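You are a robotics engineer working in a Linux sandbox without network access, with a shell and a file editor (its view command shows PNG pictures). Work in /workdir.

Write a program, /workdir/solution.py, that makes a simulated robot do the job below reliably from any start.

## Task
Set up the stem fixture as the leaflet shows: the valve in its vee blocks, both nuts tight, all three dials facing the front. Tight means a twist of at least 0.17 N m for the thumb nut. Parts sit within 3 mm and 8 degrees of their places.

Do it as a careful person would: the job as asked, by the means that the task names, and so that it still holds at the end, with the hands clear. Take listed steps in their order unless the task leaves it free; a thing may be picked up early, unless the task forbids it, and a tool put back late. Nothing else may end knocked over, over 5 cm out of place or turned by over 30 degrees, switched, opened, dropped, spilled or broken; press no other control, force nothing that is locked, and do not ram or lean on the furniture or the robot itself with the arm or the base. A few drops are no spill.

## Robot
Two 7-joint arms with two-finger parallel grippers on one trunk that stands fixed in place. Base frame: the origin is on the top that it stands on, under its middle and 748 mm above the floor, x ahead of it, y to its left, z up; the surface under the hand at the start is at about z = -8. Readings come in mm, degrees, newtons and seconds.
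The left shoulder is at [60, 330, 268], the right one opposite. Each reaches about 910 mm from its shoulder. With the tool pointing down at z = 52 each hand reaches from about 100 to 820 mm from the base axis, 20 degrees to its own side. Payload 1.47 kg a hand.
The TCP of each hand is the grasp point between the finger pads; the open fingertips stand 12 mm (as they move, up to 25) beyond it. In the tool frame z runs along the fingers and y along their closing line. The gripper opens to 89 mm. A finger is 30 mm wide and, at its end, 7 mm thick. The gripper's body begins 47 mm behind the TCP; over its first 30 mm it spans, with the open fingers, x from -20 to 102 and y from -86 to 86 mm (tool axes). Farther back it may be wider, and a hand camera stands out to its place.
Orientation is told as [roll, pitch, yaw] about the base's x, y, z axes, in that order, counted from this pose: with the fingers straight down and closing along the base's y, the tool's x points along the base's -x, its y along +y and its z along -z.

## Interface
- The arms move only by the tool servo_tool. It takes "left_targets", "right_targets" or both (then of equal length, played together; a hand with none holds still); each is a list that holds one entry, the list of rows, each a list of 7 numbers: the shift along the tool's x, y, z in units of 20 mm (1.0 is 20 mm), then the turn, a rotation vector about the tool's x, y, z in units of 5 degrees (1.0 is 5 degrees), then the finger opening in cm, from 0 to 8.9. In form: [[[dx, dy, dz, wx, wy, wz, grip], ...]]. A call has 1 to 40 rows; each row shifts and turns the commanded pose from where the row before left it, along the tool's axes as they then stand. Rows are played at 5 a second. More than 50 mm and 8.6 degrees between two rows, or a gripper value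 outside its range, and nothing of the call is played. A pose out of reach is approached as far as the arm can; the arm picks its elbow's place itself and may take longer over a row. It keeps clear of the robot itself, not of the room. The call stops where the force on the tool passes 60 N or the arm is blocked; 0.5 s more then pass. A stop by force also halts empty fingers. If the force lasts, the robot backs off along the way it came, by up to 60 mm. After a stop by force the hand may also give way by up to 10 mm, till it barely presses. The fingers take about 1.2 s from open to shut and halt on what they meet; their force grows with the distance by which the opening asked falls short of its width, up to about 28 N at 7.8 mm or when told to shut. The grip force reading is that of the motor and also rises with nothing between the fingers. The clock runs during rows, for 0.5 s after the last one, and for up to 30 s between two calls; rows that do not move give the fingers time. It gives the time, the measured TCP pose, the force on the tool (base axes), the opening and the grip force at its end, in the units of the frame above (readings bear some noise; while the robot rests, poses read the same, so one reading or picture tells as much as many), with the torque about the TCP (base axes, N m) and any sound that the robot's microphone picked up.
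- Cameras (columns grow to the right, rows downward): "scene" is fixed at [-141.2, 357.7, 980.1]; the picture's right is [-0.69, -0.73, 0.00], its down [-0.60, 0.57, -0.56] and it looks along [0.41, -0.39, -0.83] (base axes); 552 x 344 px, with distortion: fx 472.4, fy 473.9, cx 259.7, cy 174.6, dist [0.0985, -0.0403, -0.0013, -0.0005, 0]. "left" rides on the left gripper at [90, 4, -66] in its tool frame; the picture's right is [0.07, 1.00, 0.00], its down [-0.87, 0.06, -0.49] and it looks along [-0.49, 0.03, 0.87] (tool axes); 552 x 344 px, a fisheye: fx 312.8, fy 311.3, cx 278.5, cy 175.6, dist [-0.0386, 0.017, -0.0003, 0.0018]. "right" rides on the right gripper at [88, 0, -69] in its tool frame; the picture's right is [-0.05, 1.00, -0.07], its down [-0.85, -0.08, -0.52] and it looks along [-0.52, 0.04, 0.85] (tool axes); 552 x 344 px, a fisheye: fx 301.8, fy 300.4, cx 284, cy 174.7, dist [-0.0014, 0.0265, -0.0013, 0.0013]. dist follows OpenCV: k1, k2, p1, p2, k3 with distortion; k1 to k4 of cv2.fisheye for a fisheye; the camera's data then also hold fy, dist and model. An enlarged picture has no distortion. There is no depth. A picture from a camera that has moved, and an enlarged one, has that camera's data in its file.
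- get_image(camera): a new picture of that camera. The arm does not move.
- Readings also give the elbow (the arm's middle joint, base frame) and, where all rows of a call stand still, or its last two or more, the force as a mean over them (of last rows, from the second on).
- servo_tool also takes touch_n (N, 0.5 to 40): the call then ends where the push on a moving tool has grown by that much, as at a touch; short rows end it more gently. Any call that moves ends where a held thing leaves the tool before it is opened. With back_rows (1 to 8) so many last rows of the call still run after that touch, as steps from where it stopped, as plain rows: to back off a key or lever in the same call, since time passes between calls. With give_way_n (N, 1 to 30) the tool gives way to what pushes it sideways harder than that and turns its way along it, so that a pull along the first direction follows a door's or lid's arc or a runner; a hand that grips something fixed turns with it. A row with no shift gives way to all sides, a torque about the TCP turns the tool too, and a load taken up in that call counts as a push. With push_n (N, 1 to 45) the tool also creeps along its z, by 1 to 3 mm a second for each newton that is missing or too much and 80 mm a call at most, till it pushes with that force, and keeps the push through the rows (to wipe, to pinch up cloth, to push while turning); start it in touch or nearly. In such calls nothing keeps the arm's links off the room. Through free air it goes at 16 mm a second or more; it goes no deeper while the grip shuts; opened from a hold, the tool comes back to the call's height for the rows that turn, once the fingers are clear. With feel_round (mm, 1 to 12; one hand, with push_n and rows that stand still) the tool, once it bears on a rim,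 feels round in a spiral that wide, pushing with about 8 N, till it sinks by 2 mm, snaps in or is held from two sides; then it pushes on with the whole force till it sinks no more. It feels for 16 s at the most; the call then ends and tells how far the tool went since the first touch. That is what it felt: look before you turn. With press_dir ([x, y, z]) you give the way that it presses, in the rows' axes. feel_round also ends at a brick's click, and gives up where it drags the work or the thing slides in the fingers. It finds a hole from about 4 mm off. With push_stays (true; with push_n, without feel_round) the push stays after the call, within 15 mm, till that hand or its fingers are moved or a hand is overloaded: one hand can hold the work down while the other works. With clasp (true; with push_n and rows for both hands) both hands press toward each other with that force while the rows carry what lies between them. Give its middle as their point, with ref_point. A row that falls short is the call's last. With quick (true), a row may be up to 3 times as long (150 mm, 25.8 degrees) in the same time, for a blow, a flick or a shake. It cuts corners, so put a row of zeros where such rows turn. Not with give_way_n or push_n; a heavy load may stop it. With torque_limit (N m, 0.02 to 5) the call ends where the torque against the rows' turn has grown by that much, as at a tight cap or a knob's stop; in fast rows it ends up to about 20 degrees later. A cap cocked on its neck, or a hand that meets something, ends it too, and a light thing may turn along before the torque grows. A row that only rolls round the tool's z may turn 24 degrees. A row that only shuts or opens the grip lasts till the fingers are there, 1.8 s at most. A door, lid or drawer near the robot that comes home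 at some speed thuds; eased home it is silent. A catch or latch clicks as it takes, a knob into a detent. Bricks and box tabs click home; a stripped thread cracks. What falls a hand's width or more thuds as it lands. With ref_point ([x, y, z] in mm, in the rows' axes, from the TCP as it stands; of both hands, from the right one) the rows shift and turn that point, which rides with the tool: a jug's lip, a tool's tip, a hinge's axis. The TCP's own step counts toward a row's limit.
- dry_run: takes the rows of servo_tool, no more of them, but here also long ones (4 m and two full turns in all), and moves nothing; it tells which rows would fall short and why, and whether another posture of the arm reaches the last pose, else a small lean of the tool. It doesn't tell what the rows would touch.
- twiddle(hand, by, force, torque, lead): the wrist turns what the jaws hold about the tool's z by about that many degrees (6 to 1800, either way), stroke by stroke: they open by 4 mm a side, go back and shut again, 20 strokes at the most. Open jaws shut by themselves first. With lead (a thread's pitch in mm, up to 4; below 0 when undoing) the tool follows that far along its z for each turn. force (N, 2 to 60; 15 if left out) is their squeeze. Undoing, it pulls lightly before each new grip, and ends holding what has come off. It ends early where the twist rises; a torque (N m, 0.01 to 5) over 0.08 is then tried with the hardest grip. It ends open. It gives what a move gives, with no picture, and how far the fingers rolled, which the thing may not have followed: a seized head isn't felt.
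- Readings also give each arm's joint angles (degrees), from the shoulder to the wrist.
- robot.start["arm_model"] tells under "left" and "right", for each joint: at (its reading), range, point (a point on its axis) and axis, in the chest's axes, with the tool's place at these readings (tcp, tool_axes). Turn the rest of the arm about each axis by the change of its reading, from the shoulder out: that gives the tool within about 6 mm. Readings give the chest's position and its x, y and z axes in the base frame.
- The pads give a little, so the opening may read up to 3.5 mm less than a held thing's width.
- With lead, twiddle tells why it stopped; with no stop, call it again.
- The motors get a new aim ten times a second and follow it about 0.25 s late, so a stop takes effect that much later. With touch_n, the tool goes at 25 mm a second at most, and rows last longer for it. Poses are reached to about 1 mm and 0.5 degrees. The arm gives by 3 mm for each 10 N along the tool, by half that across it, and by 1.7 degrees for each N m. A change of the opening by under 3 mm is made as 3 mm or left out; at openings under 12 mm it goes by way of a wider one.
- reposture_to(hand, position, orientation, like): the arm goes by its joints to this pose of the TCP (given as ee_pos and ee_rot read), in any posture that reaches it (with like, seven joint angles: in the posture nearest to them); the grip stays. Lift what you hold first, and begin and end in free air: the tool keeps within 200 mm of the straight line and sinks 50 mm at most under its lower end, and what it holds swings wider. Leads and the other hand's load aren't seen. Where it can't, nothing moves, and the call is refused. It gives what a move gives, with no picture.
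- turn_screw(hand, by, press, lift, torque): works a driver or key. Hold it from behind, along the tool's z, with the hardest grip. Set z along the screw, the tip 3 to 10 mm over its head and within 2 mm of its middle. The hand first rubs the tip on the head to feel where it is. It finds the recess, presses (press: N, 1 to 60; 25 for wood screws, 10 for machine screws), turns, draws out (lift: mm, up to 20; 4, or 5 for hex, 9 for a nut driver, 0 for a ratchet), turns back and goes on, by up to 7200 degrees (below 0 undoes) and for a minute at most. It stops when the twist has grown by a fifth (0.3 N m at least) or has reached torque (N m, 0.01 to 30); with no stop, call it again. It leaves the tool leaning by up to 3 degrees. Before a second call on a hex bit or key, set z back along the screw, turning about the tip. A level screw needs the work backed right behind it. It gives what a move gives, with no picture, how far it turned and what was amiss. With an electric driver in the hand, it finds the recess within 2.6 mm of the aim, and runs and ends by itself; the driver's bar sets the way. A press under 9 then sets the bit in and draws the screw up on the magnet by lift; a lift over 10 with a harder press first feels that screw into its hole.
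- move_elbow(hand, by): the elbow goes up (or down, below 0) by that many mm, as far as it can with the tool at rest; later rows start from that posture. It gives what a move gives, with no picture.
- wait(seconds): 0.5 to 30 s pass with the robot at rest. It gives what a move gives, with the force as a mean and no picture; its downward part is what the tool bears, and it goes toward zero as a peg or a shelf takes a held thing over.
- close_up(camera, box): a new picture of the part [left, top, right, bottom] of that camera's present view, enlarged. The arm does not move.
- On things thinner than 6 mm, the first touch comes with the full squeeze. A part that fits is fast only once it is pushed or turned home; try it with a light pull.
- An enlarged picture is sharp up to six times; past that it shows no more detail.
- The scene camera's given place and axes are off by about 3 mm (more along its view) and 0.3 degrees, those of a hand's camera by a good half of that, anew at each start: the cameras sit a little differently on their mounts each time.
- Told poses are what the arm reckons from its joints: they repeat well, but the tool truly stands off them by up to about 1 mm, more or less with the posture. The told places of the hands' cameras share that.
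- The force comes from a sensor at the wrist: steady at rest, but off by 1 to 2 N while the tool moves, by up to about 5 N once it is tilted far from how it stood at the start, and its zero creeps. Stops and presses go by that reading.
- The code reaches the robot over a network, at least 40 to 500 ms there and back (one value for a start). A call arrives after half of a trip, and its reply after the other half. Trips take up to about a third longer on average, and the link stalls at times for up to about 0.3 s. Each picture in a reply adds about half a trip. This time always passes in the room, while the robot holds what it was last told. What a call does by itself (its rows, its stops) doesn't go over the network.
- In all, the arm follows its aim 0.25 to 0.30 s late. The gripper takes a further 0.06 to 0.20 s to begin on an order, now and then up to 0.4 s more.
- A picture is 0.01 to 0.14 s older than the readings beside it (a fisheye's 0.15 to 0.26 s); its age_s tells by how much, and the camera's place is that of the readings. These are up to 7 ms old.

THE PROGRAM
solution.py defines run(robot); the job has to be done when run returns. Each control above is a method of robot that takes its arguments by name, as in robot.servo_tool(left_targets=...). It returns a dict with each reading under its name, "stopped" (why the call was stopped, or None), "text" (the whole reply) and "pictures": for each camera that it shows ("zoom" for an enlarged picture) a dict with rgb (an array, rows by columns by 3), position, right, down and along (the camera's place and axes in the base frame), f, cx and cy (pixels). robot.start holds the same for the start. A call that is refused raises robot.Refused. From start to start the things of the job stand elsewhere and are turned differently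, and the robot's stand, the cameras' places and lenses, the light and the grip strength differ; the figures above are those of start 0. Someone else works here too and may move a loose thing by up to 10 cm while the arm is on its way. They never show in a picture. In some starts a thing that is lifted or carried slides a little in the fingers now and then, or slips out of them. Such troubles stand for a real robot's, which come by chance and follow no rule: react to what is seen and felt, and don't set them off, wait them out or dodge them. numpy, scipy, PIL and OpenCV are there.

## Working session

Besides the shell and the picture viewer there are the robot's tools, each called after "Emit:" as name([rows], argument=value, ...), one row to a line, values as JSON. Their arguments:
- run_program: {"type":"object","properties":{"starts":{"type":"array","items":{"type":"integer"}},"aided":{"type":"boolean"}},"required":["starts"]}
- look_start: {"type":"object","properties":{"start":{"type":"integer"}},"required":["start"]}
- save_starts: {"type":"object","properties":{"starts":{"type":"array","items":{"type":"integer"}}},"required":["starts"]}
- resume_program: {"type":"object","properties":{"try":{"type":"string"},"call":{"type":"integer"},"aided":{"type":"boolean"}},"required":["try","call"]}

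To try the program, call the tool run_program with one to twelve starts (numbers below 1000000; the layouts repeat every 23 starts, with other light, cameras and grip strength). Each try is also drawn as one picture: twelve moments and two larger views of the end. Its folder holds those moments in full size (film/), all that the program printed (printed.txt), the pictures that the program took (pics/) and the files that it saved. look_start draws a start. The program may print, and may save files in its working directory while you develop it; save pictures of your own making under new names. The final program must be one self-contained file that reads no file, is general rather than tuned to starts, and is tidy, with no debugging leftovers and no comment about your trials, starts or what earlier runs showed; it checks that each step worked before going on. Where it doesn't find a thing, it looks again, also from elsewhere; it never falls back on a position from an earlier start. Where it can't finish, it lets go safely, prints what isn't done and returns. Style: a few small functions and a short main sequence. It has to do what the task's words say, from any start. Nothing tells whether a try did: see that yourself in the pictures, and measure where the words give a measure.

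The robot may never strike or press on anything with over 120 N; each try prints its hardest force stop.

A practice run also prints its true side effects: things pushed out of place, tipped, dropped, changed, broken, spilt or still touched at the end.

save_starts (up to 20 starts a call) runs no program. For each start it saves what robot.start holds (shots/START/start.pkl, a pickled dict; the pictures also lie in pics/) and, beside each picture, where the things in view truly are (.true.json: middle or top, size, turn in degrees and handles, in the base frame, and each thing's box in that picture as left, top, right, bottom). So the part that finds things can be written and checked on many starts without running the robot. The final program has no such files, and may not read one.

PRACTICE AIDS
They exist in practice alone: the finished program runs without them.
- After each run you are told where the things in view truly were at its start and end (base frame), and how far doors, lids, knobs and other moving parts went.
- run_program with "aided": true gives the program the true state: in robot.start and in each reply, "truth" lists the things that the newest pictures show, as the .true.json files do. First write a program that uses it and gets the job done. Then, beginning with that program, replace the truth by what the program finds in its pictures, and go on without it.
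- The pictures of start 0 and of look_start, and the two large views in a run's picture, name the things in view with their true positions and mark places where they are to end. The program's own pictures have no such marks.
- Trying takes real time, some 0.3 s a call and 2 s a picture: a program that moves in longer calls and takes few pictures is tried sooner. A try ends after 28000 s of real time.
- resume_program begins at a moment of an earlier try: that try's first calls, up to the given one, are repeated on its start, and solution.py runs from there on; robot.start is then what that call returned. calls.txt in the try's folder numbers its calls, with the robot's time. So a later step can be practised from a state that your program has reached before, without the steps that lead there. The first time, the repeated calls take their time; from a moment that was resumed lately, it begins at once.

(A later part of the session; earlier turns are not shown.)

```bash
cd /workdir && sed -n 1900,2240p runs/053_start2035/log.txt | cut -c1-200 | grep -v "dry_run\|get_image\|close_up" | tail -150
```

```text
[1156 t2261 c343]   . l 3  [819.2 139.5  99.5] [  35   35 -124] F [ 1.4 -0.6 -0.3] w 87.7 J [ 57  75 -60  76  77  19  27] 
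[1156 t2261 c343]     err [-0.1 -0.1  0.5]
[1158 t2262 c343]   pic 162 left [925.7 155.3   5.6] 67 f 813
[1160 t2265 c343]   . l 5  [827.3 143.5 107.9] [  14   41 -154] F [ 1.5 -0.8 -0.3] w 87.7 J [ 53  72 -60  73  68  26   7] 
[1160 t2265 c343]     err [ 0.6 -0.5 -0.5]
[1161 t2266 c343]   . l 5  [836.  149.6 116.7] [-10  36 166] F [ 1.4 -0.9 -0.8] w 87.7 J [ 48  70 -58  66  62  34 -20] 
[1161 t2266 c343]     err [-0.1 -0.2 -0.7]
[1162 t2268 c343]   . l 3  [839.5 152.  119.5] [-17  31 153] F [ 1.4 -0.5  0. ] w 87.7 J [ 45  70 -56  63  58  38 -31] 
[1162 t2268 c343]     err [-0.4 -0.2  0.3]
[1164 t2269 c343]   pic 163 left [925.7 155.3   5.6] 67 f 813
[1164 t2269 c343] track [ (937.6 167.6 5.6|x136 z90/46) [v162 v163] [8 8 8 10 10 10] 10 False] -> [0.60 (937.6 167.6 5.8|x136 z90/46)] cpu 0.3
[1164 t2269 c344] track [ (940.5 166.6 2.1|x137 z88/47) [v] [8 8 8 10 10 10] 10] -> [0.54 (942.1 166.4 0.4|x137 z87/47)] cpu 0.1
[1164 t2269 c344]     small dial True [0.54 (942.1 166.4 0.4|x137 z87/47)]
[1164 t2269 c345] track [ (936.1 167.9 7.8|x140 z90/50) [v] [8 8 8 10 10 10] 10] -> [0.53 (939.7 166.8 3.0|x136 z89/46)] cpu 0.1
[1164 t2269 c345]     small dial False [0.53 (939.7 166.8 3.0|x136 z89/46)]
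[1164 t2269 c346] track [ (941.4 170.0 -2.2|x136 z87/46) [v] [8 8 8 10 10 10] 10] -> [0.59 (940.4 169.1 0.5|x135 z82/45)] cpu 0.1
[1164 t2269 c346]     small dial True [0.59 (940.4 169.1 0.5|x135 z82/45)]
[1164 t2269 c347] track [ (937.3 167.3 7.1|x136 z94/46) [v] [8 8 8 10 10 10] 10] -> [0.56 (941.1 169.8 -1.5|x136 z88/46)] cpu 0.1
[1164 t2269 c347]     small dial False [0.61 (937.3 167.3 7.1|x136 z94/46)]
[1164 t2269 c347] track [ (937.7 167.6 5.4|x136 z90/46) [v162 v163] [8 8 0.30 0.01 0.01 8] 10] -> [0.58 (937.8 167.6 5.5|x136 z90/46)] cpu 0.2
[1164 t2269 c347] confirm [ dial(937.8 167.6 5.5|x136 z90/46) [v162 v163]] -> None cpu 3.9
[1164 t2269 c347] free_spot [ dial(937.8 167.6 5.5|x136 z90/46)] -> [260.    0.   -3.4] cpu 0.0
[1164 t2269 c350] plan_move [ dial(937.8 167.6 5.5|x136 z90/46) <(48, 4, 4)> [0.00 0.00 0.00 0.00 0.00 0.00]] -> [inf None None 0.00 None None] cpu 2.8
[1164 t2269 c350] free_spot [ dial(937.8 167.6 5.5|x136 z90/46)] -> [260.    0.   -3.4] cpu 0.1
[1164 t2269 c352] plan_shove [ dial(937.8 167.6 5.5|x136 z90/46)] -> [24.53 dial(937.8 167.6 5.5|x136 z90/46) left 0 (903.0 138.8 32.1|x-10 z135/-10) (844.5 125.2 32.1|x-10 z135/-10)] cpu 2.4
[1165 t2281 c352]   . l 1  [839.5 152.2 119.3] [-17  31 153] F [ 1.4 -0.6 -0.3] w 9.6 J [ 45  70 -56  63  58  38 -31] 
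[1169 t2284 c352]   . l 5  [903.6 139.4  81.9] [  0  45 170] F [ 2.4 -0.3  0. ] w 87.7 J [ 29  84 -49  36  65  29 -18] 
[1169 t2284 c352]     err [ 0.6  0.6 -0.2]
[1170 t2286 c352]   . l 1  [903.6 139.2  81.7] [  0  45 170] F [ 2.  -0.3  0.2] w 0.0 J [ 29  84 -49  36  65  29 -18] 
[1171 t2290 c352]   . l 17 {'touch_n': 3.5} [903.3 138.5  33.1] [  0  45 170] F [ 2.2 -0.1  3. ] w 0.0 J [ 22  94 -49  21  59  28 -10] 
[1172 t2294 c352]   . l 16 {'touch_n': 10} [843.9 124.6  30.5] [  0  45 170] F [ 2.4 -0.3  0. ] w 0.0 J [ 41  75 -40  62  80  16 -39] 
[1173 t2296 c352]   . l 3  [843.8 125.8  89.6] [  0  45 170] F [ 2.2 -0.1 -0.1] w 0.0 J [ 43  69 -43  67  75  19 -36] 
[1173 t2296 c352]     err [-0.5  0.8 -2. ]
[1175 t2298 c352]   . l 5  [794.  148.1 214.4] [ -8  39 153] F [ 2.4 -0.2 -0.1] w 88.1 J [ 52  49 -54  83  66  33 -48] 
[1175 t2298 c352]     err [-0.6 -0.7  0.5]
[1176 t2300 c352]   . l 6  [732.4 175.6 313. ] [-12  32 135] F [2.5 0.3 0.3] w 87.7 J [ 59  32 -62  89  51  48 -59] 
[1176 t2300 c352]     err [-0.1 -0.2 -0.3]
[1177 t2301 c352]   . l move_elbow {'by': 300} [732.5 175.1 313.4] [-12  32 135] F [2.3 0.  0. ] w 87.7 J [ 28  20 -19  92  21  38 -43] left hand out of reach, approached as far as the arm can: row 1
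[1179 t2302 c352]   pic 164 left [867.4 141.6  -3.4] 240 f 420
[1180 t2302 c353]   pic 165 left [918.7 156.1  14.6] 72 f 1417
[1180 t2302 c353] track [ (939.7 169.3 -0.0|x141 z87/51) [v] [8 8 8 10 10 10] 10] -> [0.56 (940.5 169.4 -1.2|x141 z86/51)] cpu 0.1
[1180 t2302 c353]     small dial True [0.56 (939.7 169.3 -0.0|x141 z87/51)]
[1180 t2302 c353] note_small [ v165 [918.7 156.1  14.6] 0.50] -> 0.70 cpu 0.6
[1180 t2302 c354] plan_move [ dial(936.5 168.8 7.0|x141 z87/51) <(24, 4, 4)> <(24,)>] -> [inf None None 0.00 None None] cpu 1.0
[1180 t2302 c355] plan_move [ dial(936.5 168.8 7.0|x141 z87/51) <(24, 4, 4)> <(24,)>] -> [inf None None 0.00 None None] cpu 1.0
[1180 t2302 c355] free_spot [ dial(936.5 168.8 7.0|x141 z87/51)] -> [260.    0.   -3.4] cpu 0.1
[1180 t2302 c358] plan_move [ dial(936.5 168.8 7.0|x141 z87/51) <(48, 4, 4)> [0.00 0.00 0.00 0.00 0.00 0.00]] -> [inf None None 0.00 None None] cpu 2.4
[1182 t2311 c358]   . l 5  [785.1 174.3 239.5] [-17  32 132] F [2.5 0.1 0.2] w 87.7 J [ 25  33 -16  86  23  28 -46] 
[1182 t2311 c358]     err [ 0.4 -0.1  0.4]
[1183 t2313 c358]   . l 5  [837.5 174.7 116.4] [-22  31 130] F [ 2.3 -0.1  0.3] w 87.7 J [ 21  53 -13  74  23  18 -47] 
[1183 t2313 c358]     err [ 0.5 -0.6  0.9]
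[1184 t2315 c358]   . l reposture_to {'position': [837.5, 174.7, 116.4], 'orientation': [-22.2, 30.8, 130.3], 'like': [31.94, 52.6, -40.0, 74.3, 50.3, 17.5, -46.8]} [837.1 175.3 115.7] [-22  31 130] F
[1186 t2316 c358]   pic 166 left [925.8 155.5   5.9] 67 f 813
[1188 t2318 c358]   . l 6  [841.9 154.8 121. ] [-15  31 153] F [ 1.6 -0.1  0. ] w 88.1 J [ 38  63 -41  64  41  32 -25] 
[1188 t2318 c358]     err [ 0.2 -0.4  0.1]
[1190 t2320 c358]   pic 167 left [925.8 155.5   5.9] 67 f 815
[1190 t2320 c358] track [ (936.5 168.8 7.0|x141 z87/51) [v166 v167] [8 8 8 10 10 10] 10 False] -> [0.55 (938.5 169.8 3.3|x142 z83/52)] cpu 0.3
[1190 t2320 c359] track [ (938.9 169.2 2.6|x141 z86/51) [v] [8 8 8 10 10 10] 10] -> [0.54 (939.4 169.5 1.7|x142 z85/52)] cpu 0.1
[1190 t2320 c359]     small dial True [0.56 (938.9 169.2 2.6|x141 z86/51)]
[1190 t2320 c360] track [ (939.3 169.5 1.8|x140 z92/50) [v] [8 8 8 10 10 10] 10] -> [0.56 (938.9 169.2 2.5|x141 z86/51)] cpu 0.1
[1190 t2320 c360]     small dial False [0.56 (938.9 169.2 2.5|x141 z86/51)]
[1190 t2320 c361] track [ (939.2 170.3 1.2|x142 z82/52) [v] [8 8 8 10 10 10] 10] -> [0.60 (939.3 170.4 0.9|x142 z81/52)] cpu 0.1
[1190 t2320 c361]     small dial True [0.60 (939.3 170.4 0.9|x142 z81/52)]
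[1190 t2320 c362] track [ (936.5 168.8 6.9|x141 z94/51) [v] [8 8 8 10 10 10] 10] -> [0.58 (939.0 169.9 1.2|x140 z91/50)] cpu 0.1
[1190 t2320 c362]     small dial False [0.61 (936.5 168.8 6.9|x141 z94/51)]
[1190 t2320 c362] track [ (938.6 169.9 5.4|x142 z90/52) [v166 v167] [8 8 0.30 0.01 0.01 8] 10] -> [0.56 (937.6 168.9 5.3|x140 z90/50)] cpu 0.2
[1190 t2320 c362] confirm [ dial(937.6 168.9 5.3|x140 z90/50) [v166 v167]] -> None cpu 3.9
[1190 t2320 c363] plan_move [ dial(937.6 168.9 5.3|x140 z90/50) <(24, 4, 4)> <(24,)>] -> [inf None None 0.00 None None] cpu 1.0
[1192 t2327 c363]   . l 6  [838.  175.9 115.6] [-22  31 130] F [ 2.2 -0.1  0. ] w 87.7 J [ 30  56 -26  72  44  22 -59] 
[1192 t2327 c363]     err [-0.2 -0.2  0.5]
[1194 t2328 c363]   pic 168 left [926.6 155.7   5.3] 67 f 813
[1196 t2330 c363]   . l 4  [850.6 171.4 125.5] [-18  25 133] F [1.7 0.  0.1] w 87.7 J [ 28  62 -32  57  38  38 -48] 
[1196 t2330 c363]     err [-0.1  0.3  0.7]
[1198 t2331 c363]   pic 169 left [926.6 155.7   5.3] 67 f 812
[1198 t2331 c364] track [ (937.6 168.9 5.3|x140 z90/50) [v168 v169] [8 8 8 10 10 10] 10 False] -> [0.56 (938.2 169.0 4.3|x141 z86/51)] cpu 0.3
[1198 t2331 c364] track [ (939.1 169.2 2.4|x141 z86/52) [v] [8 8 8 10 10 10] 10] -> [0.55 (940.7 170.2 -0.5|x143 z83/53)] cpu 0.1
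[1198 t2331 c364]     small dial True [0.55 (940.7 170.2 -0.5|x143 z83/53)]
[1198 t2331 c365] track [ (933.8 167.5 14.3|x141 z67/56) [v] [8 8 8 10 10 10] 10] -> [0.53 (933.8 167.6 14.2|x141 z67/56)] cpu 0.1
[1198 t2331 c365]     small dial False [0.53 (933.8 167.5 14.3|x141 z67/56)]
[1198 t2331 c366] track [ (939.2 170.2 1.4|x142 z82/52) [v] [8 8 8 10 10 10] 10] -> [0.59 (939.3 170.2 1.1|x141 z82/51)] cpu 0.1
[1198 t2331 c366]     small dial True [0.59 (939.3 170.2 1.1|x141 z82/51)]
[1198 t2331 c367] track [ (939.1 169.7 1.4|x140 z92/50) [v] [8 8 8 10 10 10] 10] -> [0.61 (938.7 169.4 2.5|x140 z86/50)] cpu 0.1
[1198 t2331 c367]     small dial False [0.61 (938.7 169.4 2.5|x140 z86/50)]
[1198 t2331 c367] track [ (938.3 169.0 5.4|x141 z90/51) [v168 v169] [8 8 0.30 0.01 0.01 8] 10] -> [0.55 (937.7 168.8 5.3|x140 z90/50)] cpu 0.2
[1198 t2331 c367] confirm [ dial(937.7 168.8 5.3|x140 z90/50) [v168 v169]] -> None cpu 4.0
[1198 t2331 c367] free_spot [ dial(937.7 168.8 5.3|x140 z90/50)] -> [260.    0.   -3.4] cpu 0.0
[1198 t2331 c370] plan_move [ dial(937.7 168.8 5.3|x140 z90/50) <(48, 4, 4)> [0.00 0.00 0.00 0.00 0.00 0.00]] -> [inf None None 0.00 None None] cpu 2.8
[1198 t2331 c370] free_spot [ dial(937.7 168.8 5.3|x140 z90/50)] -> [260.    0.   -3.4] cpu 0.1
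[1198 t2331 c373] plan_shove [ dial(937.7 168.8 5.3|x140 z90/50)] -> [inf None None 0.00 None None] cpu 2.7
[1198 t2331 c373] MISHAP the dial cannot be gripped
[1200 t2343 c373]   . l 5  [811.3 172.1 257.7] [-12  31 146] F [ 1.9 -0.2  0.1] w 88.1 J [ 37  44 -40  71  37  42 -37] 
[1200 t2343 c373]     err [-0.6  0.  -0.2]
[1201 t2345 c373]   . l 4  [783.1 173.3 310.3] [ -7  35 157] F [1.8 0.1 0.2] w 88.1 J [ 45  36 -46  78  37  42 -29] 
[1201 t2345 c373]     err [ 0.1  0.1 -0.5]
[1203 t2346 c373]   pic 170 left [926.7 155.6  -3.4] 240 f 420
[1204 t2346 c373]   pic 171 left [921.4 155.8  14.6] 72 f 1454
[1204 t2346 c374] track [ (939.2 168.9 0.9|x140 z85/51) [v] [8 8 8 10 10 10] 10] -> [0.64 (939.5 168.9 -0.0|x140 z84/51)] cpu 0.1
[1204 t2346 c374]     small dial True [0.64 (939.2 168.9 0.9|x140 z85/51)]
[1204 t2346 c374] note_small [ v171 [921.4 155.8  14.6] 0.50] -> 0.81 cpu 0.7
[1204 t2346 c375] plan_move [ dial(937.1 168.6 7.6|x140 z85/51) <(24, 4, 4)> <(24,)>] -> [inf None None 0.00 None None] cpu 1.0
[1204 t2346 c376] plan_move [ dial(937.1 168.6 7.6|x140 z85/51) <(24, 4, 4)> <(24,)>] -> [inf None None 0.00 None None] cpu 1.1
[1204 t2346 c376] free_spot [ dial(937.1 168.6 7.6|x140 z85/51)] -> [260.    0.   -3.4] cpu 0.0
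[1204 t2346 c379] plan_move [ dial(937.1 168.6 7.6|x140 z85/51) <(48, 4, 4)> [0.00 0.00 0.00 0.00 0.00 0.00]] -> [inf None None 0.00 None None] cpu 2.5
[1206 t2354 c379]   . l 5  [814.5 174.9 226.3] [-16  33 141] F [ 2.  -0.1 -0.1] w 87.7 J [ 37  44 -36  77  40  32 -45] 
[1206 t2354 c379]     err [ 0.2  0.6 -0.7]
[1207 t2356 c379]   . l 4  [837.8 175.6 115.6] [-22  31 130] F [1.9 0.1 0.2] w 87.7 J [ 30  56 -28  72  46  23 -59] 
[1207 t2356 c379]     err [0.2 0.2 0. ]
[1209 t2357 c379]   pic 172 left [926.3 155.4   5.9] 67 f 813
[1211 t2360 c379]   . l 6  [842.4 154.4 120.5] [-15  31 153] F [ 1.3 -0.4  0.2] w 87.7 J [ 38  63 -41  63  40  32 -25] 
[1211 t2360 c379]     err [ 0.3 -0.5 -0.3]
[1213 t2361 c379]   pic 173 left [926.3 155.4   5.9] 67 f 815
[1213 t2361 c379] track [ (937.1 168.6 7.6|x140 z85/51) [v172 v173] [8 8 8 10 10 10] 10 False] -> [0.53 (938.5 169.5 4.2|x142 z83/52)] cpu 0.3
[1213 t2361 c380] track [ (939.0 168.9 2.5|x141 z86/51) [v] [8 8 8 10 10 10] 10] -> [0.55 (939.4 169.1 1.8|x141 z85/51)] cpu 0.1
[1213 t2361 c380]     small dial True [0.56 (939.0 168.9 2.5|x141 z86/51)]
[1213 t2361 c381] track [ (933.8 167.3 14.3|x141 z67/56) [v] [8 8 8 10 10 10] 10] -> [0.54 (933.8 167.3 14.3|x141 z67/56)] cpu 0.1
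[1213 t2361 c381]     small dial False [0.54 (933.8 167.3 14.3|x141 z67/56)]
[1213 t2361 c382] track [ (940.4 171.2 -1.9|x141 z87/51) [v] [8 8 8 10 10 10] 10] -> [0.60 (939.5 170.3 0.9|x142 z81/52)] cpu 0.1
[1213 t2361 c382]     small dial True [0.60 (939.5 170.3 0.9|x142 z81/52)]
[1213 t2361 c383] track [ (939.3 169.8 1.2|x140 z91/50) [v] [8 8 8 10 10 10] 10] -> [0.56 (939.5 170.1 0.3|x141 z91/51)] cpu 0.1
[1213 t2361 c383]     small dial False [0.57 (939.3 169.8 1.2|x140 z91/50)]
[1213 t2361 c383] track [ (938.6 169.6 5.4|x142 z90/52) [v172 v173] [8 8 0.30 0.01 0.01 8] 10] -> [0.53 (937.8 168.8 5.3|x140 z90/50)] cpu 0.2
[1213 t2361 c383] confirm [ dial(937.8 168.8 5.3|x140 z90/50) [v172 v173]] -> None cpu 4.1
[1213 t2361 c384] plan_move [ dial(937.8 168.8 5.3|x140 z90/50) <(24, 4, 4)> <(24,)>] -> [inf None None 0.00 None None] cpu 1.0
[1215 t2368 c384]   . l 6  [838.3 175.8 115.2] [-22  31 130] F [ 2.1 -0.2  0.4] w 87.7 J [ 31  56 -28  72  45  23 -58] 
[1215 t2368 c384]     err [-0.1 -0.2  0.1]
[1217 t2370 c384]   pic 174 left [926.8 155.6   5.3] 67 f 812
[1219 t2372 c384]   . l 4  [850.9 171.1 125.7] [-18  25 133] F [ 1.9 -0.3  0.5] w 88.1 J [ 29  62 -32  58  39  38 -48] 
[1219 t2372 c384]     err [0.  0.1 0.8]
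[1221 t2373 c384]   pic 175 left [926.8 155.6   5.3] 67 f 813
[1221 t2373 c385] track [ (937.8 168.8 5.3|x140 z90/50) [v174 v175] [8 8 8 10 10 10] 10 False] -> [0.57 (938.3 169.3 3.9|x141 z86/51)] cpu 0.3
[1221 t2373 c385] track [ (939.2 169.5 2.3|x141 z86/51) [v] [8 8 8 10 10 10] 10] -> [0.55 (940.6 170.4 -0.2|x142 z83/53)] cpu 0.1
[1221 t2373 c385]     small dial True [0.55 (940.6 170.4 -0.2|x142 z83/53)]
[1221 t2373 c387] track [ (933.9 167.8 14.1|x141 z67/56) [v] [8 8 8 10 10 10] 10] -> [0.52 (933.9 167.8 14.2|x140 z67/56)] cpu 0.1
[1221 t2373 c387]     small dial False [0.52 (933.9 167.8 14.2|x140 z67/56)]
[1221 t2373 c387] track [ (939.2 170.3 1.4|x142 z82/52) [v] [8 8 8 10 10 10] 10] -> [0.60 (939.3 170.4 1.2|x142 z81/52)] cpu 0.1
[1221 t2373 c387]     small dial True [0.60 (939.3 170.4 1.2|x142 z81/52)]
[1221 t2373 c388] track [ (934.7 167.6 14.6|x141 z69/53) [v] [8 8 8 10 10 10] 10] -> [0.57 (934.7 167.7 14.5|x141 z69/53)] cpu 0.1
[1221 t2373 c388]     small dial False [0.57 (934.7 167.7 14.5|x141 z69/53)]
[1221 t2373 c389] track [ (938.3 169.3 5.4|x141 z90/51) [v174 v175] [8 8 0.30 0.01 0.01 8] 10] -> [0.55 (937.7 169.0 5.3|x140 z90/50)] cpu 0.2
[1221 t2373 c389] confirm [ dial(937.7 169.0 5.3|x140 z90/50) [v174 v175]] -> None cpu 4.3
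[1221 t2373 c389] free_spot [ dial(937.7 169.0 5.3|x140 z90/50)] -> [260.    0.   -3.4] cpu 0.0
[1221 t2373 c391] plan_move [ dial(937.7 169.0 5.3|x140 z90/50) <(48, 4, 4)> [0.00 0.00 0.00 0.00 0.00 0.00]] -> [inf None None 0.00 None None] cpu 2.5
[1221 t2373 c391] free_spot [ dial(937.7 169.0 5.3|x140 z90/50)] -> [260.    0.   -3.4] cpu 0.1
[1221 t2373 c394] plan_shove [ dial(937.7 169.0 5.3|x140 z90/50)] -> [inf None None 0.00 None None] cpu 2.5
[1221 t2373 c394] MISHAP the dial cannot be gripped
[1223 t2384 c394]   . l 5  [811.5 172.5 258.4] [-12  31 146] F [ 1.7 -0.1  0.2] w 88.1 J [ 38  44 -40  71  38  42 -38] 
[1223 t2384 c394]     err [-0.6  0.4  0.8]
[1224 t2386 c394]   . l 4  [782.8 173.9 310.8] [ -7  35 157] F [ 2.2 -0.2  0.3] w 87.7 J [ 44  36 -45  78  36  42 -28] 
[1224 t2386 c394]     err [-0.2  0.5 -0. ]
[1226 t2387 c394]   pic 176 left [926.7 155.8  -3.4] 240 f 420
```

View /workdir/runs/053_start2035/film.png

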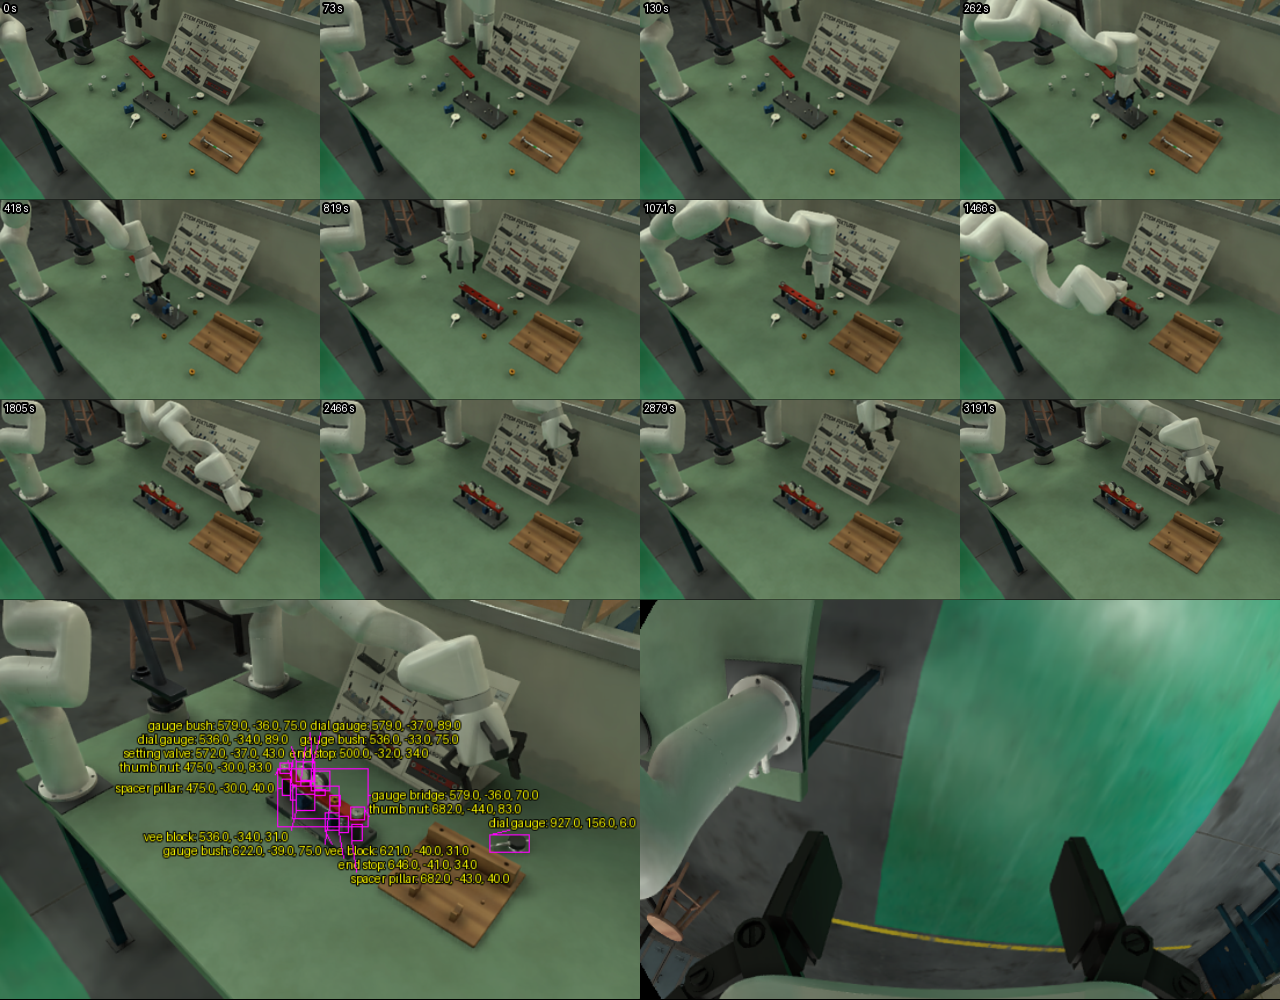

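```bash
cd /workdir && grep -n "plan_shove\|touch_n\|dry" runs/053_start2035/log.txt | awk -F'[' '{split($2,a," "); if (a[1]>800) print}' | cut -c1-230 | head -70; cat src/e_arm.py
```

```text
1395:[818 t1678 c185]   . r 12 {'touch_n': 4} [252.8  13.6  30.1] [  0 -22 -60] F [ 0.4 -0.2 -0.2] w 45.5 J [ 39  19  30 131 -34  53 -26] 
1397:[820 t1681 c185]   . r 5 {'touch_n': 15} [252.3  13.9  49.4] [  0 -23 -60] F [ 0.4 -0.2 -1.1] w 37.4 J [ 39  16  31 131 -32  55 -28] 
1418:[826 t1695 c186]   . r 23 {'touch_n': 3.5} [517.8 -49.8 106.1] [   0   68 -138] F [ 0.2 -0.9  0.6] w 37.4 J [  20   13    7  140  161   42 -172] stopped in row 23 (right hand): the force on the tool changed by as much as was 
1486:[853 t1735 c190]   . l 12 {'touch_n': 4} [535.5 -33.3 142.7] [  0   0 132] F [0.2 0.7 0. ] w 25.9 J [ 59  32 -27  92  16  60 -20] 
1582:[887 t1785 c209] plan_shove [ dial(941.1 164.8 5.4|x122 z90/32)] -> [9.34 dial(941.1 164.8 5.4|x122 z90/32) left 0 (899.7 143.0 32.1|x-0 z135/-0) (841.2 129.4 32.1|x-0 z135/-0)] cpu 2.1
1587:[894 t1804 c209]   . l 17 {'touch_n': 3.5} [900.1 143.2  33.7] [   0   45 -180] F [ 1.1 -0.6  1.1] w 0.0 J [ 23  86 -29  34  21  20  15] stopped in row 17 (left hand): the force on the tool changed by as much as was asked; th
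1652:[923 t1849 c229] plan_shove [ dial(940.4 165.0 5.5|x122 z90/32)] -> [10.73 dial(940.4 165.0 5.5|x122 z90/32) left 0 (893.2 142.9 26.1|x-90 z135/-0) (833.2 144.8 26.1|x-90 z135/-0)] cpu 2.3
1663:[934 t1876 c229]   . l 17 {'touch_n': 3.5} [892.8 143.   26.4] [-45   0  90] F [ 1.2 -1.   1. ] w 0.0 J [ 24  83 -26  41  18  16 -75] 
1664:[935 t1880 c229]   . l 15 {'touch_n': 10} [833.5 144.4  25.7] [-45   0  90] F [ 1.6 -0.6 -0.3] w 0.0 J [ 32  66 -23  74  19   0 -80] 
1731:[965 t1921 c250] plan_shove [ dial(940.1 164.9 5.6|x123 z90/33)] -> [14.31 dial(940.1 164.9 5.6|x123 z90/33) left 0 (893.1 140.5 26.3|x-80 z135/10) (833.2 142.4 26.3|x-80 z135/10)] cpu 2.5
1738:[973 t1943 c250]   . l 17 {'touch_n': 3.5} [893.5 140.3  26.3] [-45   0 100] F [ 1.4 -0.7  0.6] w 0.0 J [ 26  89 -39  30  17  27 -55] 
1739:[974 t1947 c250]   . l 16 {'touch_n': 10} [833.2 142.9  26.2] [-45   0 100] F [ 0.9 -0.7 -0.6] w 0.0 J [ 41  72 -38  71  24   8 -64] 
1811:[1006 t1991 c270] plan_shove [ dial(940.4 164.4 5.4|x121 z90/31)] -> [15.22 dial(940.4 164.4 5.4|x121 z90/31) left 0 (898.7 143.1 32.1|x-0 z135/-0) (840.3 129.4 32.1|x-0 z135/-0)] cpu 2.5
1816:[1013 t2013 c270]   . l 17 {'touch_n': 3.5} [898.9 142.4  33.2] [   0   45 -180] F [ 1.3 -0.7  0.6] w 0.0 J [ 26  87 -37  34  34  21  10] stopped in row 17 (left hand): the force on the tool changed by as much as was asked; t
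1881:[1042 t2057 c291] plan_shove [ dial(940.3 165.2 5.4|x124 z90/34)] -> [17.85 dial(940.3 165.2 5.4|x124 z90/34) left 0 (893.8 144.3 26.0|x-100 z135/-10) (835.4 130.7 26.0|x-100 z135/-10)] cpu 2.4
1892:[1053 t2084 c291]   . l 19 {'touch_n': 3.5} [893.7 144.8  26.5] [-45   0  80] F [ 2.  -0.5  1.2] w 0.0 J [  25   84  -30   40   49   17 -108] 
1893:[1054 t2088 c291]   . l 15 {'touch_n': 10} [835.7 130.   25.5] [-45   0  80] F [ 2.4 -0.5  0.3] w 0.0 J [  30   68  -18   68   56    3 -125] 
1960:[1084 t2129 c311] plan_shove [ dial(940.3 165.2 5.4|x124 z90/34)] -> [20.36 dial(940.3 165.2 5.4|x124 z90/34) left 0 (899.9 141.9 32.1|x-0 z135/-0) (841.5 128.2 32.1|x-0 z135/-0)] cpu 2.5
1965:[1091 t2149 c311]   . l 17 {'touch_n': 3.5} [900.  140.9  33.1] [  0  45 180] F [ 1.5 -0.4  0.8] w 0.0 J [ 28  93 -58  28  58  27   6] stopped in row 17 (left hand): the force on the tool changed by as much as was asked; the 
2032:[1121 t2195 c331] plan_shove [ dial(938.2 166.8 5.6|x133 z90/43)] -> [22.81 dial(938.2 166.8 5.6|x133 z90/43) left 0 (895.7 140.9 26.2|x-100 z135/-10) (837.2 127.3 26.2|x-100 z135/-10)] cpu 2.5
2041:[1130 t2219 c332]   . l 17 {'touch_n': 3.5} [895.6 139.9  26.3] [-45   0  80] F [ 1.7 -1.1  1.8] w 0.0 J [  24   84  -28   38   44   18 -105] 
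2042:[1131 t2223 c332]   . l 15 {'touch_n': 10} [837.1 126.8  25.6] [-45   0  80] F [ 2.4 -0.5  0.1] w 0.0 J [  31   68  -19   67   54    4 -122] 
2115:[1164 t2269 c352] plan_shove [ dial(937.8 167.6 5.5|x136 z90/46)] -> [24.53 dial(937.8 167.6 5.5|x136 z90/46) left 0 (903.0 138.8 32.1|x-10 z135/-10) (844.5 125.2 32.1|x-10 z135/-10)] cpu 2.4
2120:[1171 t2290 c352]   . l 17 {'touch_n': 3.5} [903.3 138.5  33.1] [  0  45 170] F [ 2.2 -0.1  3. ] w 0.0 J [ 22  94 -49  21  59  28 -10] 
2121:[1172 t2294 c352]   . l 16 {'touch_n': 10} [843.9 124.6  30.5] [  0  45 170] F [ 2.4 -0.3  0. ] w 0.0 J [ 41  75 -40  62  80  16 -39] 
2179:[1198 t2331 c373] plan_shove [ dial(937.7 168.8 5.3|x140 z90/50)] -> [inf None None 0.00 None None] cpu 2.7
2234:[1221 t2373 c394] plan_shove [ dial(937.7 169.0 5.3|x140 z90/50)] -> [inf None None 0.00 None None] cpu 2.5
2289:[1244 t2415 c414] plan_shove [ dial(937.5 169.0 5.3|x140 z90/50)] -> [inf None None 0.00 None None] cpu 2.4
2344:[1267 t2455 c433] plan_shove [ dial(937.5 168.8 5.3|x140 z90/50)] -> [inf None None 0.00 None None] cpu 2.2
2399:[1290 t2493 c450] plan_shove [ dial(937.7 168.9 5.3|x140 z90/50)] -> [inf None None 0.00 None None] cpu 2.1
2454:[1313 t2532 c471] plan_shove [ dial(937.8 168.9 5.3|x140 z90/50)] -> [inf None None 0.00 None None] cpu 2.5
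2509:[1336 t2573 c492] plan_shove [ dial(937.7 168.6 5.3|x140 z90/50)] -> [inf None None 0.00 None None] cpu 2.7
2564:[1359 t2616 c512] plan_shove [ dial(937.6 168.9 5.3|x140 z90/50)] -> [inf None None 0.00 None None] cpu 2.5
2619:[1382 t2656 c532] plan_shove [ dial(937.6 168.9 5.3|x140 z90/50)] -> [inf None None 0.00 None None] cpu 2.3
2674:[1405 t2696 c553] plan_shove [ dial(937.8 169.0 5.3|x140 z90/50)] -> [inf None None 0.00 None None] cpu 2.5
2729:[1428 t2737 c573] plan_shove [ dial(937.7 168.8 5.3|x140 z90/50)] -> [inf None None 0.00 None None] cpu 2.7
2784:[1451 t2778 c594] plan_shove [ dial(937.8 169.0 5.3|x140 z90/50)] -> [inf None None 0.00 None None] cpu 2.6
2839:[1474 t2820 c614] plan_shove [ dial(937.5 168.8 5.3|x140 z90/50)] -> [inf None None 0.00 None None] cpu 2.4
2894:[1497 t2859 c634] plan_shove [ dial(937.7 168.8 5.3|x140 z90/50)] -> [inf None None 0.00 None None] cpu 2.3
2949:[1520 t2899 c653] plan_shove [ dial(937.6 168.8 5.3|x140 z90/50)] -> [inf None None 0.00 None None] cpu 2.5
3004:[1543 t2939 c672] plan_shove [ dial(937.7 168.7 5.3|x140 z90/50)] -> [inf None None 0.00 None None] cpu 2.4
3059:[1566 t2979 c693] plan_shove [ dial(937.7 168.8 5.3|x140 z90/50)] -> [inf None None 0.00 None None] cpu 2.6
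3114:[1589 t3021 c714] plan_shove [ dial(937.6 168.8 5.3|x140 z90/50)] -> [inf None None 0.00 None None] cpu 2.6
3169:[1612 t3063 c735] plan_shove [ dial(937.7 168.8 5.3|x140 z90/50)] -> [inf None None 0.00 None None] cpu 2.7
3224:[1635 t3106 c755] plan_shove [ dial(937.6 168.8 5.3|x140 z90/50)] -> [inf None None 0.00 None None] cpu 2.6
3279:[1658 t3147 c777] plan_shove [ dial(937.7 168.7 5.3|x140 z90/50)] -> [inf None None 0.00 None None] cpu 2.6
3334:[1681 t3191 c797] plan_shove [ dial(937.8 169.0 5.3|x140 z90/50)] -> [inf None None 0.00 None None] cpu 2.5
# ---------------------------------------------------------------- obstacles

class Relief:
    """The height of the highest thing over each spot, also with everything widened by each of the MARGINS."""
    CELL, CORNER, SIZE, MARGINS = 1.5, np.array([-300, -1000]), np.array([960, 1340]), (1, 3, 8)

    def __init__(self, things, floor):
        self.floor, heights = floor, np.full(self.SIZE, floor, np.float32)
        for thing in things:
            for corners, planes in zip(thing.shape.solids, thing.shape.planes):
                self.raise_to(heights, apply(thing.pose, corners), planes @ inv(thing.pose))
        self.maps = [cv2.dilate(heights, cv2.getStructuringElement(cv2.MORPH_ELLIPSE, (2 * m + 1,) * 2))
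                     for m in self.MARGINS]

    def raise_to(self, heights, corners, planes):
        cells = np.round((corners[:, :2] - self.CORNER) / self.CELL).astype(np.int32)
        low, high = np.clip([cells.min(0), cells.max(0)], 0, self.SIZE - 1)
        shadow = np.zeros(high - low + 1, np.uint8)
        cv2.fillConvexPoly(shadow, cv2.convexHull(np.int32(cells - low)[:, ::-1].copy()), 1)
        cells, roof = np.argwhere(shadow) + low, planes[planes[:, 2] > .05]
        top = (-((cells * self.CELL + self.CORNER) @ roof[:, :2].T + roof[:, 3]) / roof[:, 2]).min(1)
        heights[tuple(cells.T)] = np.maximum(heights[tuple(cells.T)], top)

    def headroom(self, poses, points):
        """For each margin and pose: how far the points, carried by that pose, stay above everything."""
        room, points = np.zeros((3, len(poses))), np.float32(np.c_[points, np.ones(len(points))].T)
        for first in range(0, len(poses), 100):
            placed = np.float32(poses[first:first + 100, :3]) @ points
            i, j = (np.int32(placed[:, k] / self.CELL + float(.5 - self.CORNER[k] / self.CELL)).clip(0, self.SIZE[k] - 1)
                    for k in (0, 1))
            cells = i * self.SIZE[1] + j
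            room[:, first:first + 100] = [(placed[:, 2] - heights.take(cells)).min(1) for heights in self.maps]
        return room

    def lifted_over(self, poses, points):
        """A row of poses, raised in one hump so that the points pass well over everything."""
        tight, _, wide = self.headroom(poses, points)
        over_floor = (poses[:, 2, :3] @ points.T).min(1) + poses[:, 2, 3] - self.floor
        needed = poses[:, 2, 3] + np.maximum(22 - np.maximum(wide, tight - 90), 68 - over_floor).clip(0)
        needed = sliding_window_view(np.pad(needed, 3, 'edge'), 7).max(1)
        poses[:, 2, 3] = np.minimum(np.maximum.accumulate(needed), np.maximum.accumulate(needed[::-1])[::-1])
        return poses

    def crowding(self, poses, points):
        """A cost for each pose that grows as the points come near things, and is infinite if they touch."""
        tight, near, wide = self.headroom(poses, points)
        return np.where(tight < 1.2, np.inf, 1.5 * (near < 1.2) + .3 * (wide < 1.2) + .6 * ramp(near, 4, 1.2))


def robot_body(shoulders):
    """The columns of the arms and the mast between them."""
    solids = [lathe([(56, -10), (50, 60)]), box([-90, 80], [-28, 28], [60, 102]),
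              np.vstack([ring(20, 100), ring(20, 700, shift(-220, 0, 0))])]
    for x, y, _ in shoulders:
        solids += [lathe([(67, 0), (66, 14)], shift(x, y, 0)), lathe([(50, 0), (52, 330)], shift(x, y, 0))]
    return Thing('robot', Shape([('dark', solid) for solid in solids]), SAME, True)


# ---------------------------------------------------------------- the hands

DOWN, WIDE_OPEN = UPSIDE_DOWN, 88.
UPPER_ARM, FOREARM, WRIST_OFFSET, WRIST = 298., 351., 76., -247 * Z
TUCK = 25  # how far, at least, the elbow of an outstretched arm leans away from a wall
NEAR_TABLE = box(range(100, 400, 6), range(-380, 381, 6), [0])


class Mishap(Exception):
    """A step did not go as planned."""


def fingertip(opening):
    """How far the fingertips stand beyond the TCP."""
    return np.sqrt(55 ** 2 - (opening / 2 - 9) ** 2) - 30


@lru_cache(64)
def fingers(narrow, wide):
    """The room that the fingers take up between two openings."""
    inner, outer, tip = narrow / 2, wide / 2, max(fingertip(narrow), fingertip(wide))
    knuckle = (inner + 3, tip - 42), (outer + 18, tip - 41), (min(outer + 62, 86), tip - 68), (86, -77), (12, -77)
    solids = [box([-15.5, 15.5], [inner, outer + 7], [tip - 44, tip]),
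              box([-8, 8], [inner + 7, outer + 13], [tip - 44, tip - 8]),
              np.array([(x, y, z) for x in (-15, 15) for y, z in knuckle])]
    return Shape([('dark', solid * [1, side, 1]) for solid in solids for side in (-1, 1)])


def between(a, b, step, degrees=7.8):
    """Poses on the straight way from a to b, without a."""
    rotation = rotation_vector(inv(a) @ b)
    count = int(max(distance(a, b) / step, norm(rotation) / degrees)) + 1
    return [moved_to(a @ turn(rotation * t), a[:3, 3] * (1 - t) + b[:3, 3] * t) for t in np.arange(1, count + 1) / count]


class Hand:
    def __init__(self, robot, side):
        self.robot, self.side, self.outward = robot, side, 1 if side == 'left' else -1
        self.read(robot.start)
        self.opening, self.lens = self.width, robot.start['pictures'][side]
        self.mount = inv(self.pose) @ camera_pose(self.lens)
        self.mount_error, self.table_colour, self.snags, self.obstacles = SAME, None, [], []
        self.berth, self.cramped = self.pose, True
        self.shoulder = np.add(robot.start['chest position'], robot.start['arm_model'][side]['point'][0])
        camera = box([-18, 22], [-22, 22], [-36, 17]) + self.mount[:3, 3]
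        self.body = Shape([('dark', np.vstack([box([-22, 22], [-60, 60], [-47]), box([-40, 40], [-62, 62], [-95, -150])])),
                           ('dark', camera), ('dark', np.vstack([camera[::2], box([35], [-12, 12], [-110, -150])])),
                           ('dark', box([-57, -30], [-24, 24], [-121, -81])),
                           ('dark', lathe([(48, -150), (52, -290)], sides=12))])

    @property
    def parked(self):
        return distance(self.pose, self.berth) < 10

    def read(self, reply, aim=None):
        """Takes in a reply's readings; aim is the pose that the arm was told to end in, if that is known."""
        self.reply, self.width, self.still = reply, reply[f'{self.side}_grip_width'], False
        tilt = Rotation.from_euler('xyz', reply[f'{self.side}_ee_rot'], degrees=True).as_rotvec(degrees=True)
        self.aim = self.pose = shift(*reply[f'{self.side}_ee_pos']) @ turn(tilt) @ DOWN
        self.joints = np.array(reply[f'{self.side}_joint angles'])
        self.roll = self.joints[6] * self.outward
        if aim is not None and not reply['stopped'] and distance(aim, self.pose) < 2:
            error = inv(aim) @ self.pose
            self.aim = aim @ nudge(.3 * np.r_[error[:3, 3], rotation_vector(error)])

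    def rows(self, poses):
        steps = inv([self.aim, *poses[:-1]]) @ poses
        return np.c_[steps[:, :3, 3] / 20, rotation_vector(steps) / 5, np.full(len(steps), self.opening / 10)].tolist()

    def play(self, poses, **options):
        """Moves through the poses; tells whether it got through."""
        for stage in np.array_split(poses, (len(poses) + 39) // 40):
            self.read(self.robot.servo_tool(**{f'{self.side}_targets': [self.rows(stage)]}, **options), stage[-1])
            if self.reply['stopped'] or ('out of reach' in self.reply['text'] and distance(self.pose, stage[-1]) > 6):
                return False
        return True

    def move(self, pose, step=40., **options):
        return self.play(between(self.aim, pose, step), **options)

    def rise(self, height, step=25., **options):
        return self.move(shift(0, 0, height) @ self.aim, step, **options)

    def settle(self):
        if not self.still:
            self.read(self.robot.wait(seconds=.5), self.aim)
            self.still = True

    def grip(self, opening):
        self.opening = opening
        self.play([self.aim])

    def reposture(self, pose, like):
        """Goes by the joints to a pose, in the posture nearest to these joint angles."""
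        place, tilt = pose[:3, 3].tolist(), Rotation.from_matrix((pose @ DOWN)[:3, :3]).as_euler('xyz', degrees=True).tolist()
        with suppress(self.robot.Refused):
            self.read(self.robot.reposture_to(hand=self.side, position=place, orientation=tilt, like=list(map(float, like))))

    def mind_elbow(self):
        """Brings the elbow back up if it has sagged; beside a wall, tucks that of an outstretched arm inward."""
        reach = apply(self.pose, WRIST) - self.shoulder
        normal = np.cross(reach, self.reply[f'{self.side}_elbow'] - self.shoulder)
        if self.cramped and self.joints[1] > 35:
            if self.joints[2] > -TUCK:
                self.reposture(self.pose, self.joints + np.array([.4, 0, -1, 0, 1, 0, 0]) * (self.joints[2] + TUCK + 15))
        elif angle(normal, np.cross(reach, Z)) > (5 if self.cramped and normal[2] * self.outward > 0 else 32):
            with suppress(self.robot.Refused):
                self.read(self.robot.move_elbow(hand=self.side, by=300), self.aim)

    def reaches(self, poses):
        """Asks the robot whether the arm can follow these poses from where it is."""
        chosen = np.unique(np.linspace(0, len(poses) - 1, 40).round().astype(int))
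        try:
            reply = self.robot.dry_run(**{f'{self.side}_targets': [self.rows(np.array(poses)[chosen])]})
        except self.robot.Refused:
            return False
        return 'every row is in reach' in reply['text']

    def skin(self, narrow, wide):
        return np.vstack([fingers(round(narrow), round(wide)).skin, self.body.skin])

    def posture(self, poses):
        """Bearing from the shoulder, lean from straight down and wrist roll (0: camera outward) of tool poses."""
        heading = bearing(poses[:, :3, 3] - 200 * poses[:, :3, 2] - self.shoulder)
        local = Rotation.from_euler('z', -heading, degrees=True).as_matrix() @ poses[:, :3, :3]
        lean = unit(np.cross(-Z, local[:, :, 2])) * angle(-Z, local[:, :, 2])[:, None]
        return heading, lean, bearing(Rotation.from_rotvec(-lean, degrees=True).apply(local[:, :, 0].copy()))

    def elbow_room(self, poses):
        """For tool poses: how far the arm is stretched, and how far its bowed forearm stays from the obstacles."""
        wrist, ahead = apply_each(poses, WRIST) - self.shoulder, poses[:, :3, 2]
        reach = wrist + WRIST_OFFSET * unit(np.cross(np.cross(wrist, ahead), ahead))
        length, aside = norm(reach, axis=1, keepdims=True), unit(np.cross(Z, wrist))
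        along = np.clip((length ** 2 + UPPER_ARM ** 2 - FOREARM ** 2) / (2 * length), -UPPER_ARM, UPPER_ARM)
        up, out = np.cross(unit(reach), aside), self.outward * aside
        tuck = np.radians(TUCK) * self.cramped * ramp(length, 520, 580)
        elbow = unit(reach) * along + unit(up - tuck * out) * np.sqrt(UPPER_ARM ** 2 - along ** 2)
        forearm = [wrist, reach] + [elbow + t * (reach - elbow) + 65 * unit(out + tuck * up) for t in (0, .3, .6)]
        gaps = [thing.shape.outside(apply(inv(thing.pose), self.shoulder + points))
                for thing in self.obstacles for points in forearm]
        return length[:, 0], np.min([np.full(len(poses), 500.), *gaps], 0)

    def strain(self, poses):
        """A cost for each tool pose that grows toward the arm's limits and near poses that gave trouble."""
        _, lean, roll = self.posture(poses)
        wrist, (stretch, room) = apply_each(poses, WRIST), self.elbow_room(poses)
        tilt, out = norm(lean, axis=1), norm((wrist - self.shoulder)[:, :2], axis=1)
        to_other = norm(([wrist, poses[:, :3, 3]] - self.shoulder * [1, -1, 1])[..., :2], axis=2).min(0)
        cost = (stretch / 1350 + 3 * ramp(stretch, 570, 650) + 3 * ramp(out, 260, 130) + 3 * ramp(to_other, 280, 170)
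                + (tilt / 50) ** 2 + .3 * (tilt > 3) + (roll / 200) ** 2 + 2 * ramp(abs(roll) + abs(lean[:, 0]), 140, 200)
                + 3 * ramp(room, 90, 50))
        trouble = sum(2 * np.exp(-(((poses - snag) / [.7, .7, .35, 70]) ** 2).sum((1, 2)))
                      + .8 * np.exp(-(norm(wrist - apply(snag, WRIST), axis=1) / 60) ** 2) for snag in self.snags)
        barred = (stretch > 650) | (stretch < 112) | (out < 120 + 90 * self.cramped) | (tilt > 68) | (room < 50)
        return np.where(barred | (trouble > 10), np.inf, cost + trouble)

    def arc(self, start, roll, goal, bulge):
        """Closely spaced poses that swing round the shoulder from start to goal, farther out by bulge midway."""
        ends = np.array([start, goal])
        headings, leans, rolls = self.posture(ends)
        rolls[0] += 360 * round((roll - rolls[0]) / 360)
        offsets = ends[:, :3, 3] - self.shoulder
        ends = np.c_[headings, leans, rolls, bearing(offsets), norm(offsets[:, :2], axis=1), offsets[:, 2], [0, np.pi]]
        count = int(max(distance(start, goal) / 30, norm(np.diff(leans, axis=0)) / 5, np.ptp(headings + rolls) / 6.5)) + 1
        return np.array([shift(*self.shoulder + apply(turn(v[5] * Z), [v[6] + bulge * np.sin(v[8]), 0, v[7]]))
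                         @ turn(v[0] * Z) @ turn(v[1:4]) @ turn((v[4] + 180) * Z) @ DOWN
                         for v in np.linspace(*ends, 3 * count + 1)])

    def route(self, start, roll, goal, relief, skin):
        """Poses that lead from above start to above goal over everything, with room for the elbow, or None."""
        found = []
        for bulge in (0, 50, 100, 150) if self.cramped else (0,):
            poses = relief.lifted_over(self.arc(start, roll, goal, bulge), skin)[::3]
            if poses[:, 2, 3].max() < max(560, start[2, 3], goal[2, 3]) + 1:
                stretch, room = self.elbow_room(poses)
                overstretched = stretch.max() > max(570, stretch[0], stretch[-1]) + 10
                found.append((min(room.min(), 90) - bulge * (.05 + overstretched), list(poses)))
        return best_of(found)[1]

    def follow(self, poses):
        """Moves along the poses, and backs off if the arm runs into something."""
        steps = [self.aim] + [pose for a, b in zip([self.aim] + poses, poses) for pose in between(a, b, 46)]
        if not self.play(steps[1:]):
            trouble = self.reply['stopped'] or 'the arm fell short'
            if not self.reply['stopped']:
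                self.snags.append(poses[-1])
            elif 'blocked' in trouble:
                self.snags.append(self.pose)
                self.move(steps[max(0, np.argmin([distance(step, self.pose) for step in steps]) - 2)])
            raise Mishap(trouble)

    def picture(self, point, radius):
        """An enlarged picture of the ball about a point, in multiples of the table's colour, without the fingers."""
        local = apply(inv(self.pose @ self.mount), point)
        middle = [self.lens['cx'], self.lens['cy']] + unit(local[:2]) * np.radians(angle(local, Z)) * self.lens['f']
        half, size = max(22, self.lens['f'] * np.arctan(radius / norm(local))), np.array(self.lens['rgb'].shape[1::-1])
        window = np.r_[np.clip(middle - half, 0, size - 40), np.clip(middle + half, 40, size)]
        shot = self.robot.close_up(camera=self.side, box=window.astype(int).tolist())['pictures']['zoom']
        view = View(None, camera_pose(shot) @ self.mount_error, shot['f'], (shot['cx'], shot['cy']), side=self.side)
        tool = camera_pose(shot) @ inv(self.mount)
        apart = round(self.width) + 9 * (self.opening == 0)
        own = fingers(apart, apart).solids + self.body.solids[:1]
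        free = covered(view, [apply(tool, solid) for solid in own], shot['rgb'].shape[:2], 3) == 0
        if self.table_colour is None:
            self.table_colour = commonest_colour(sample(shot['rgb'], view.project(NEAR_TABLE)))
        view.image = np.dstack([shot['rgb'] / self.table_colour, free]).astype(np.float32)
        return view


def camera_pose(shot):
    axes = Rotation.from_matrix(np.c_[shot['right'], shot['down'], shot['along']])
    return shift(*shot['position']) @ turn(axes.as_rotvec(degrees=True))


def commonest_colour(colours):
    logs = np.log(colours[colours.min(1) > 30] + 1.)
    hues = logs[:, [0, 2]] - logs[:, [1]]
    alike = norm(hues - hues[::60, None], axis=2) < .06
    return np.exp(np.median(logs[alike[alike.sum(1).argmax()]], 0))
```

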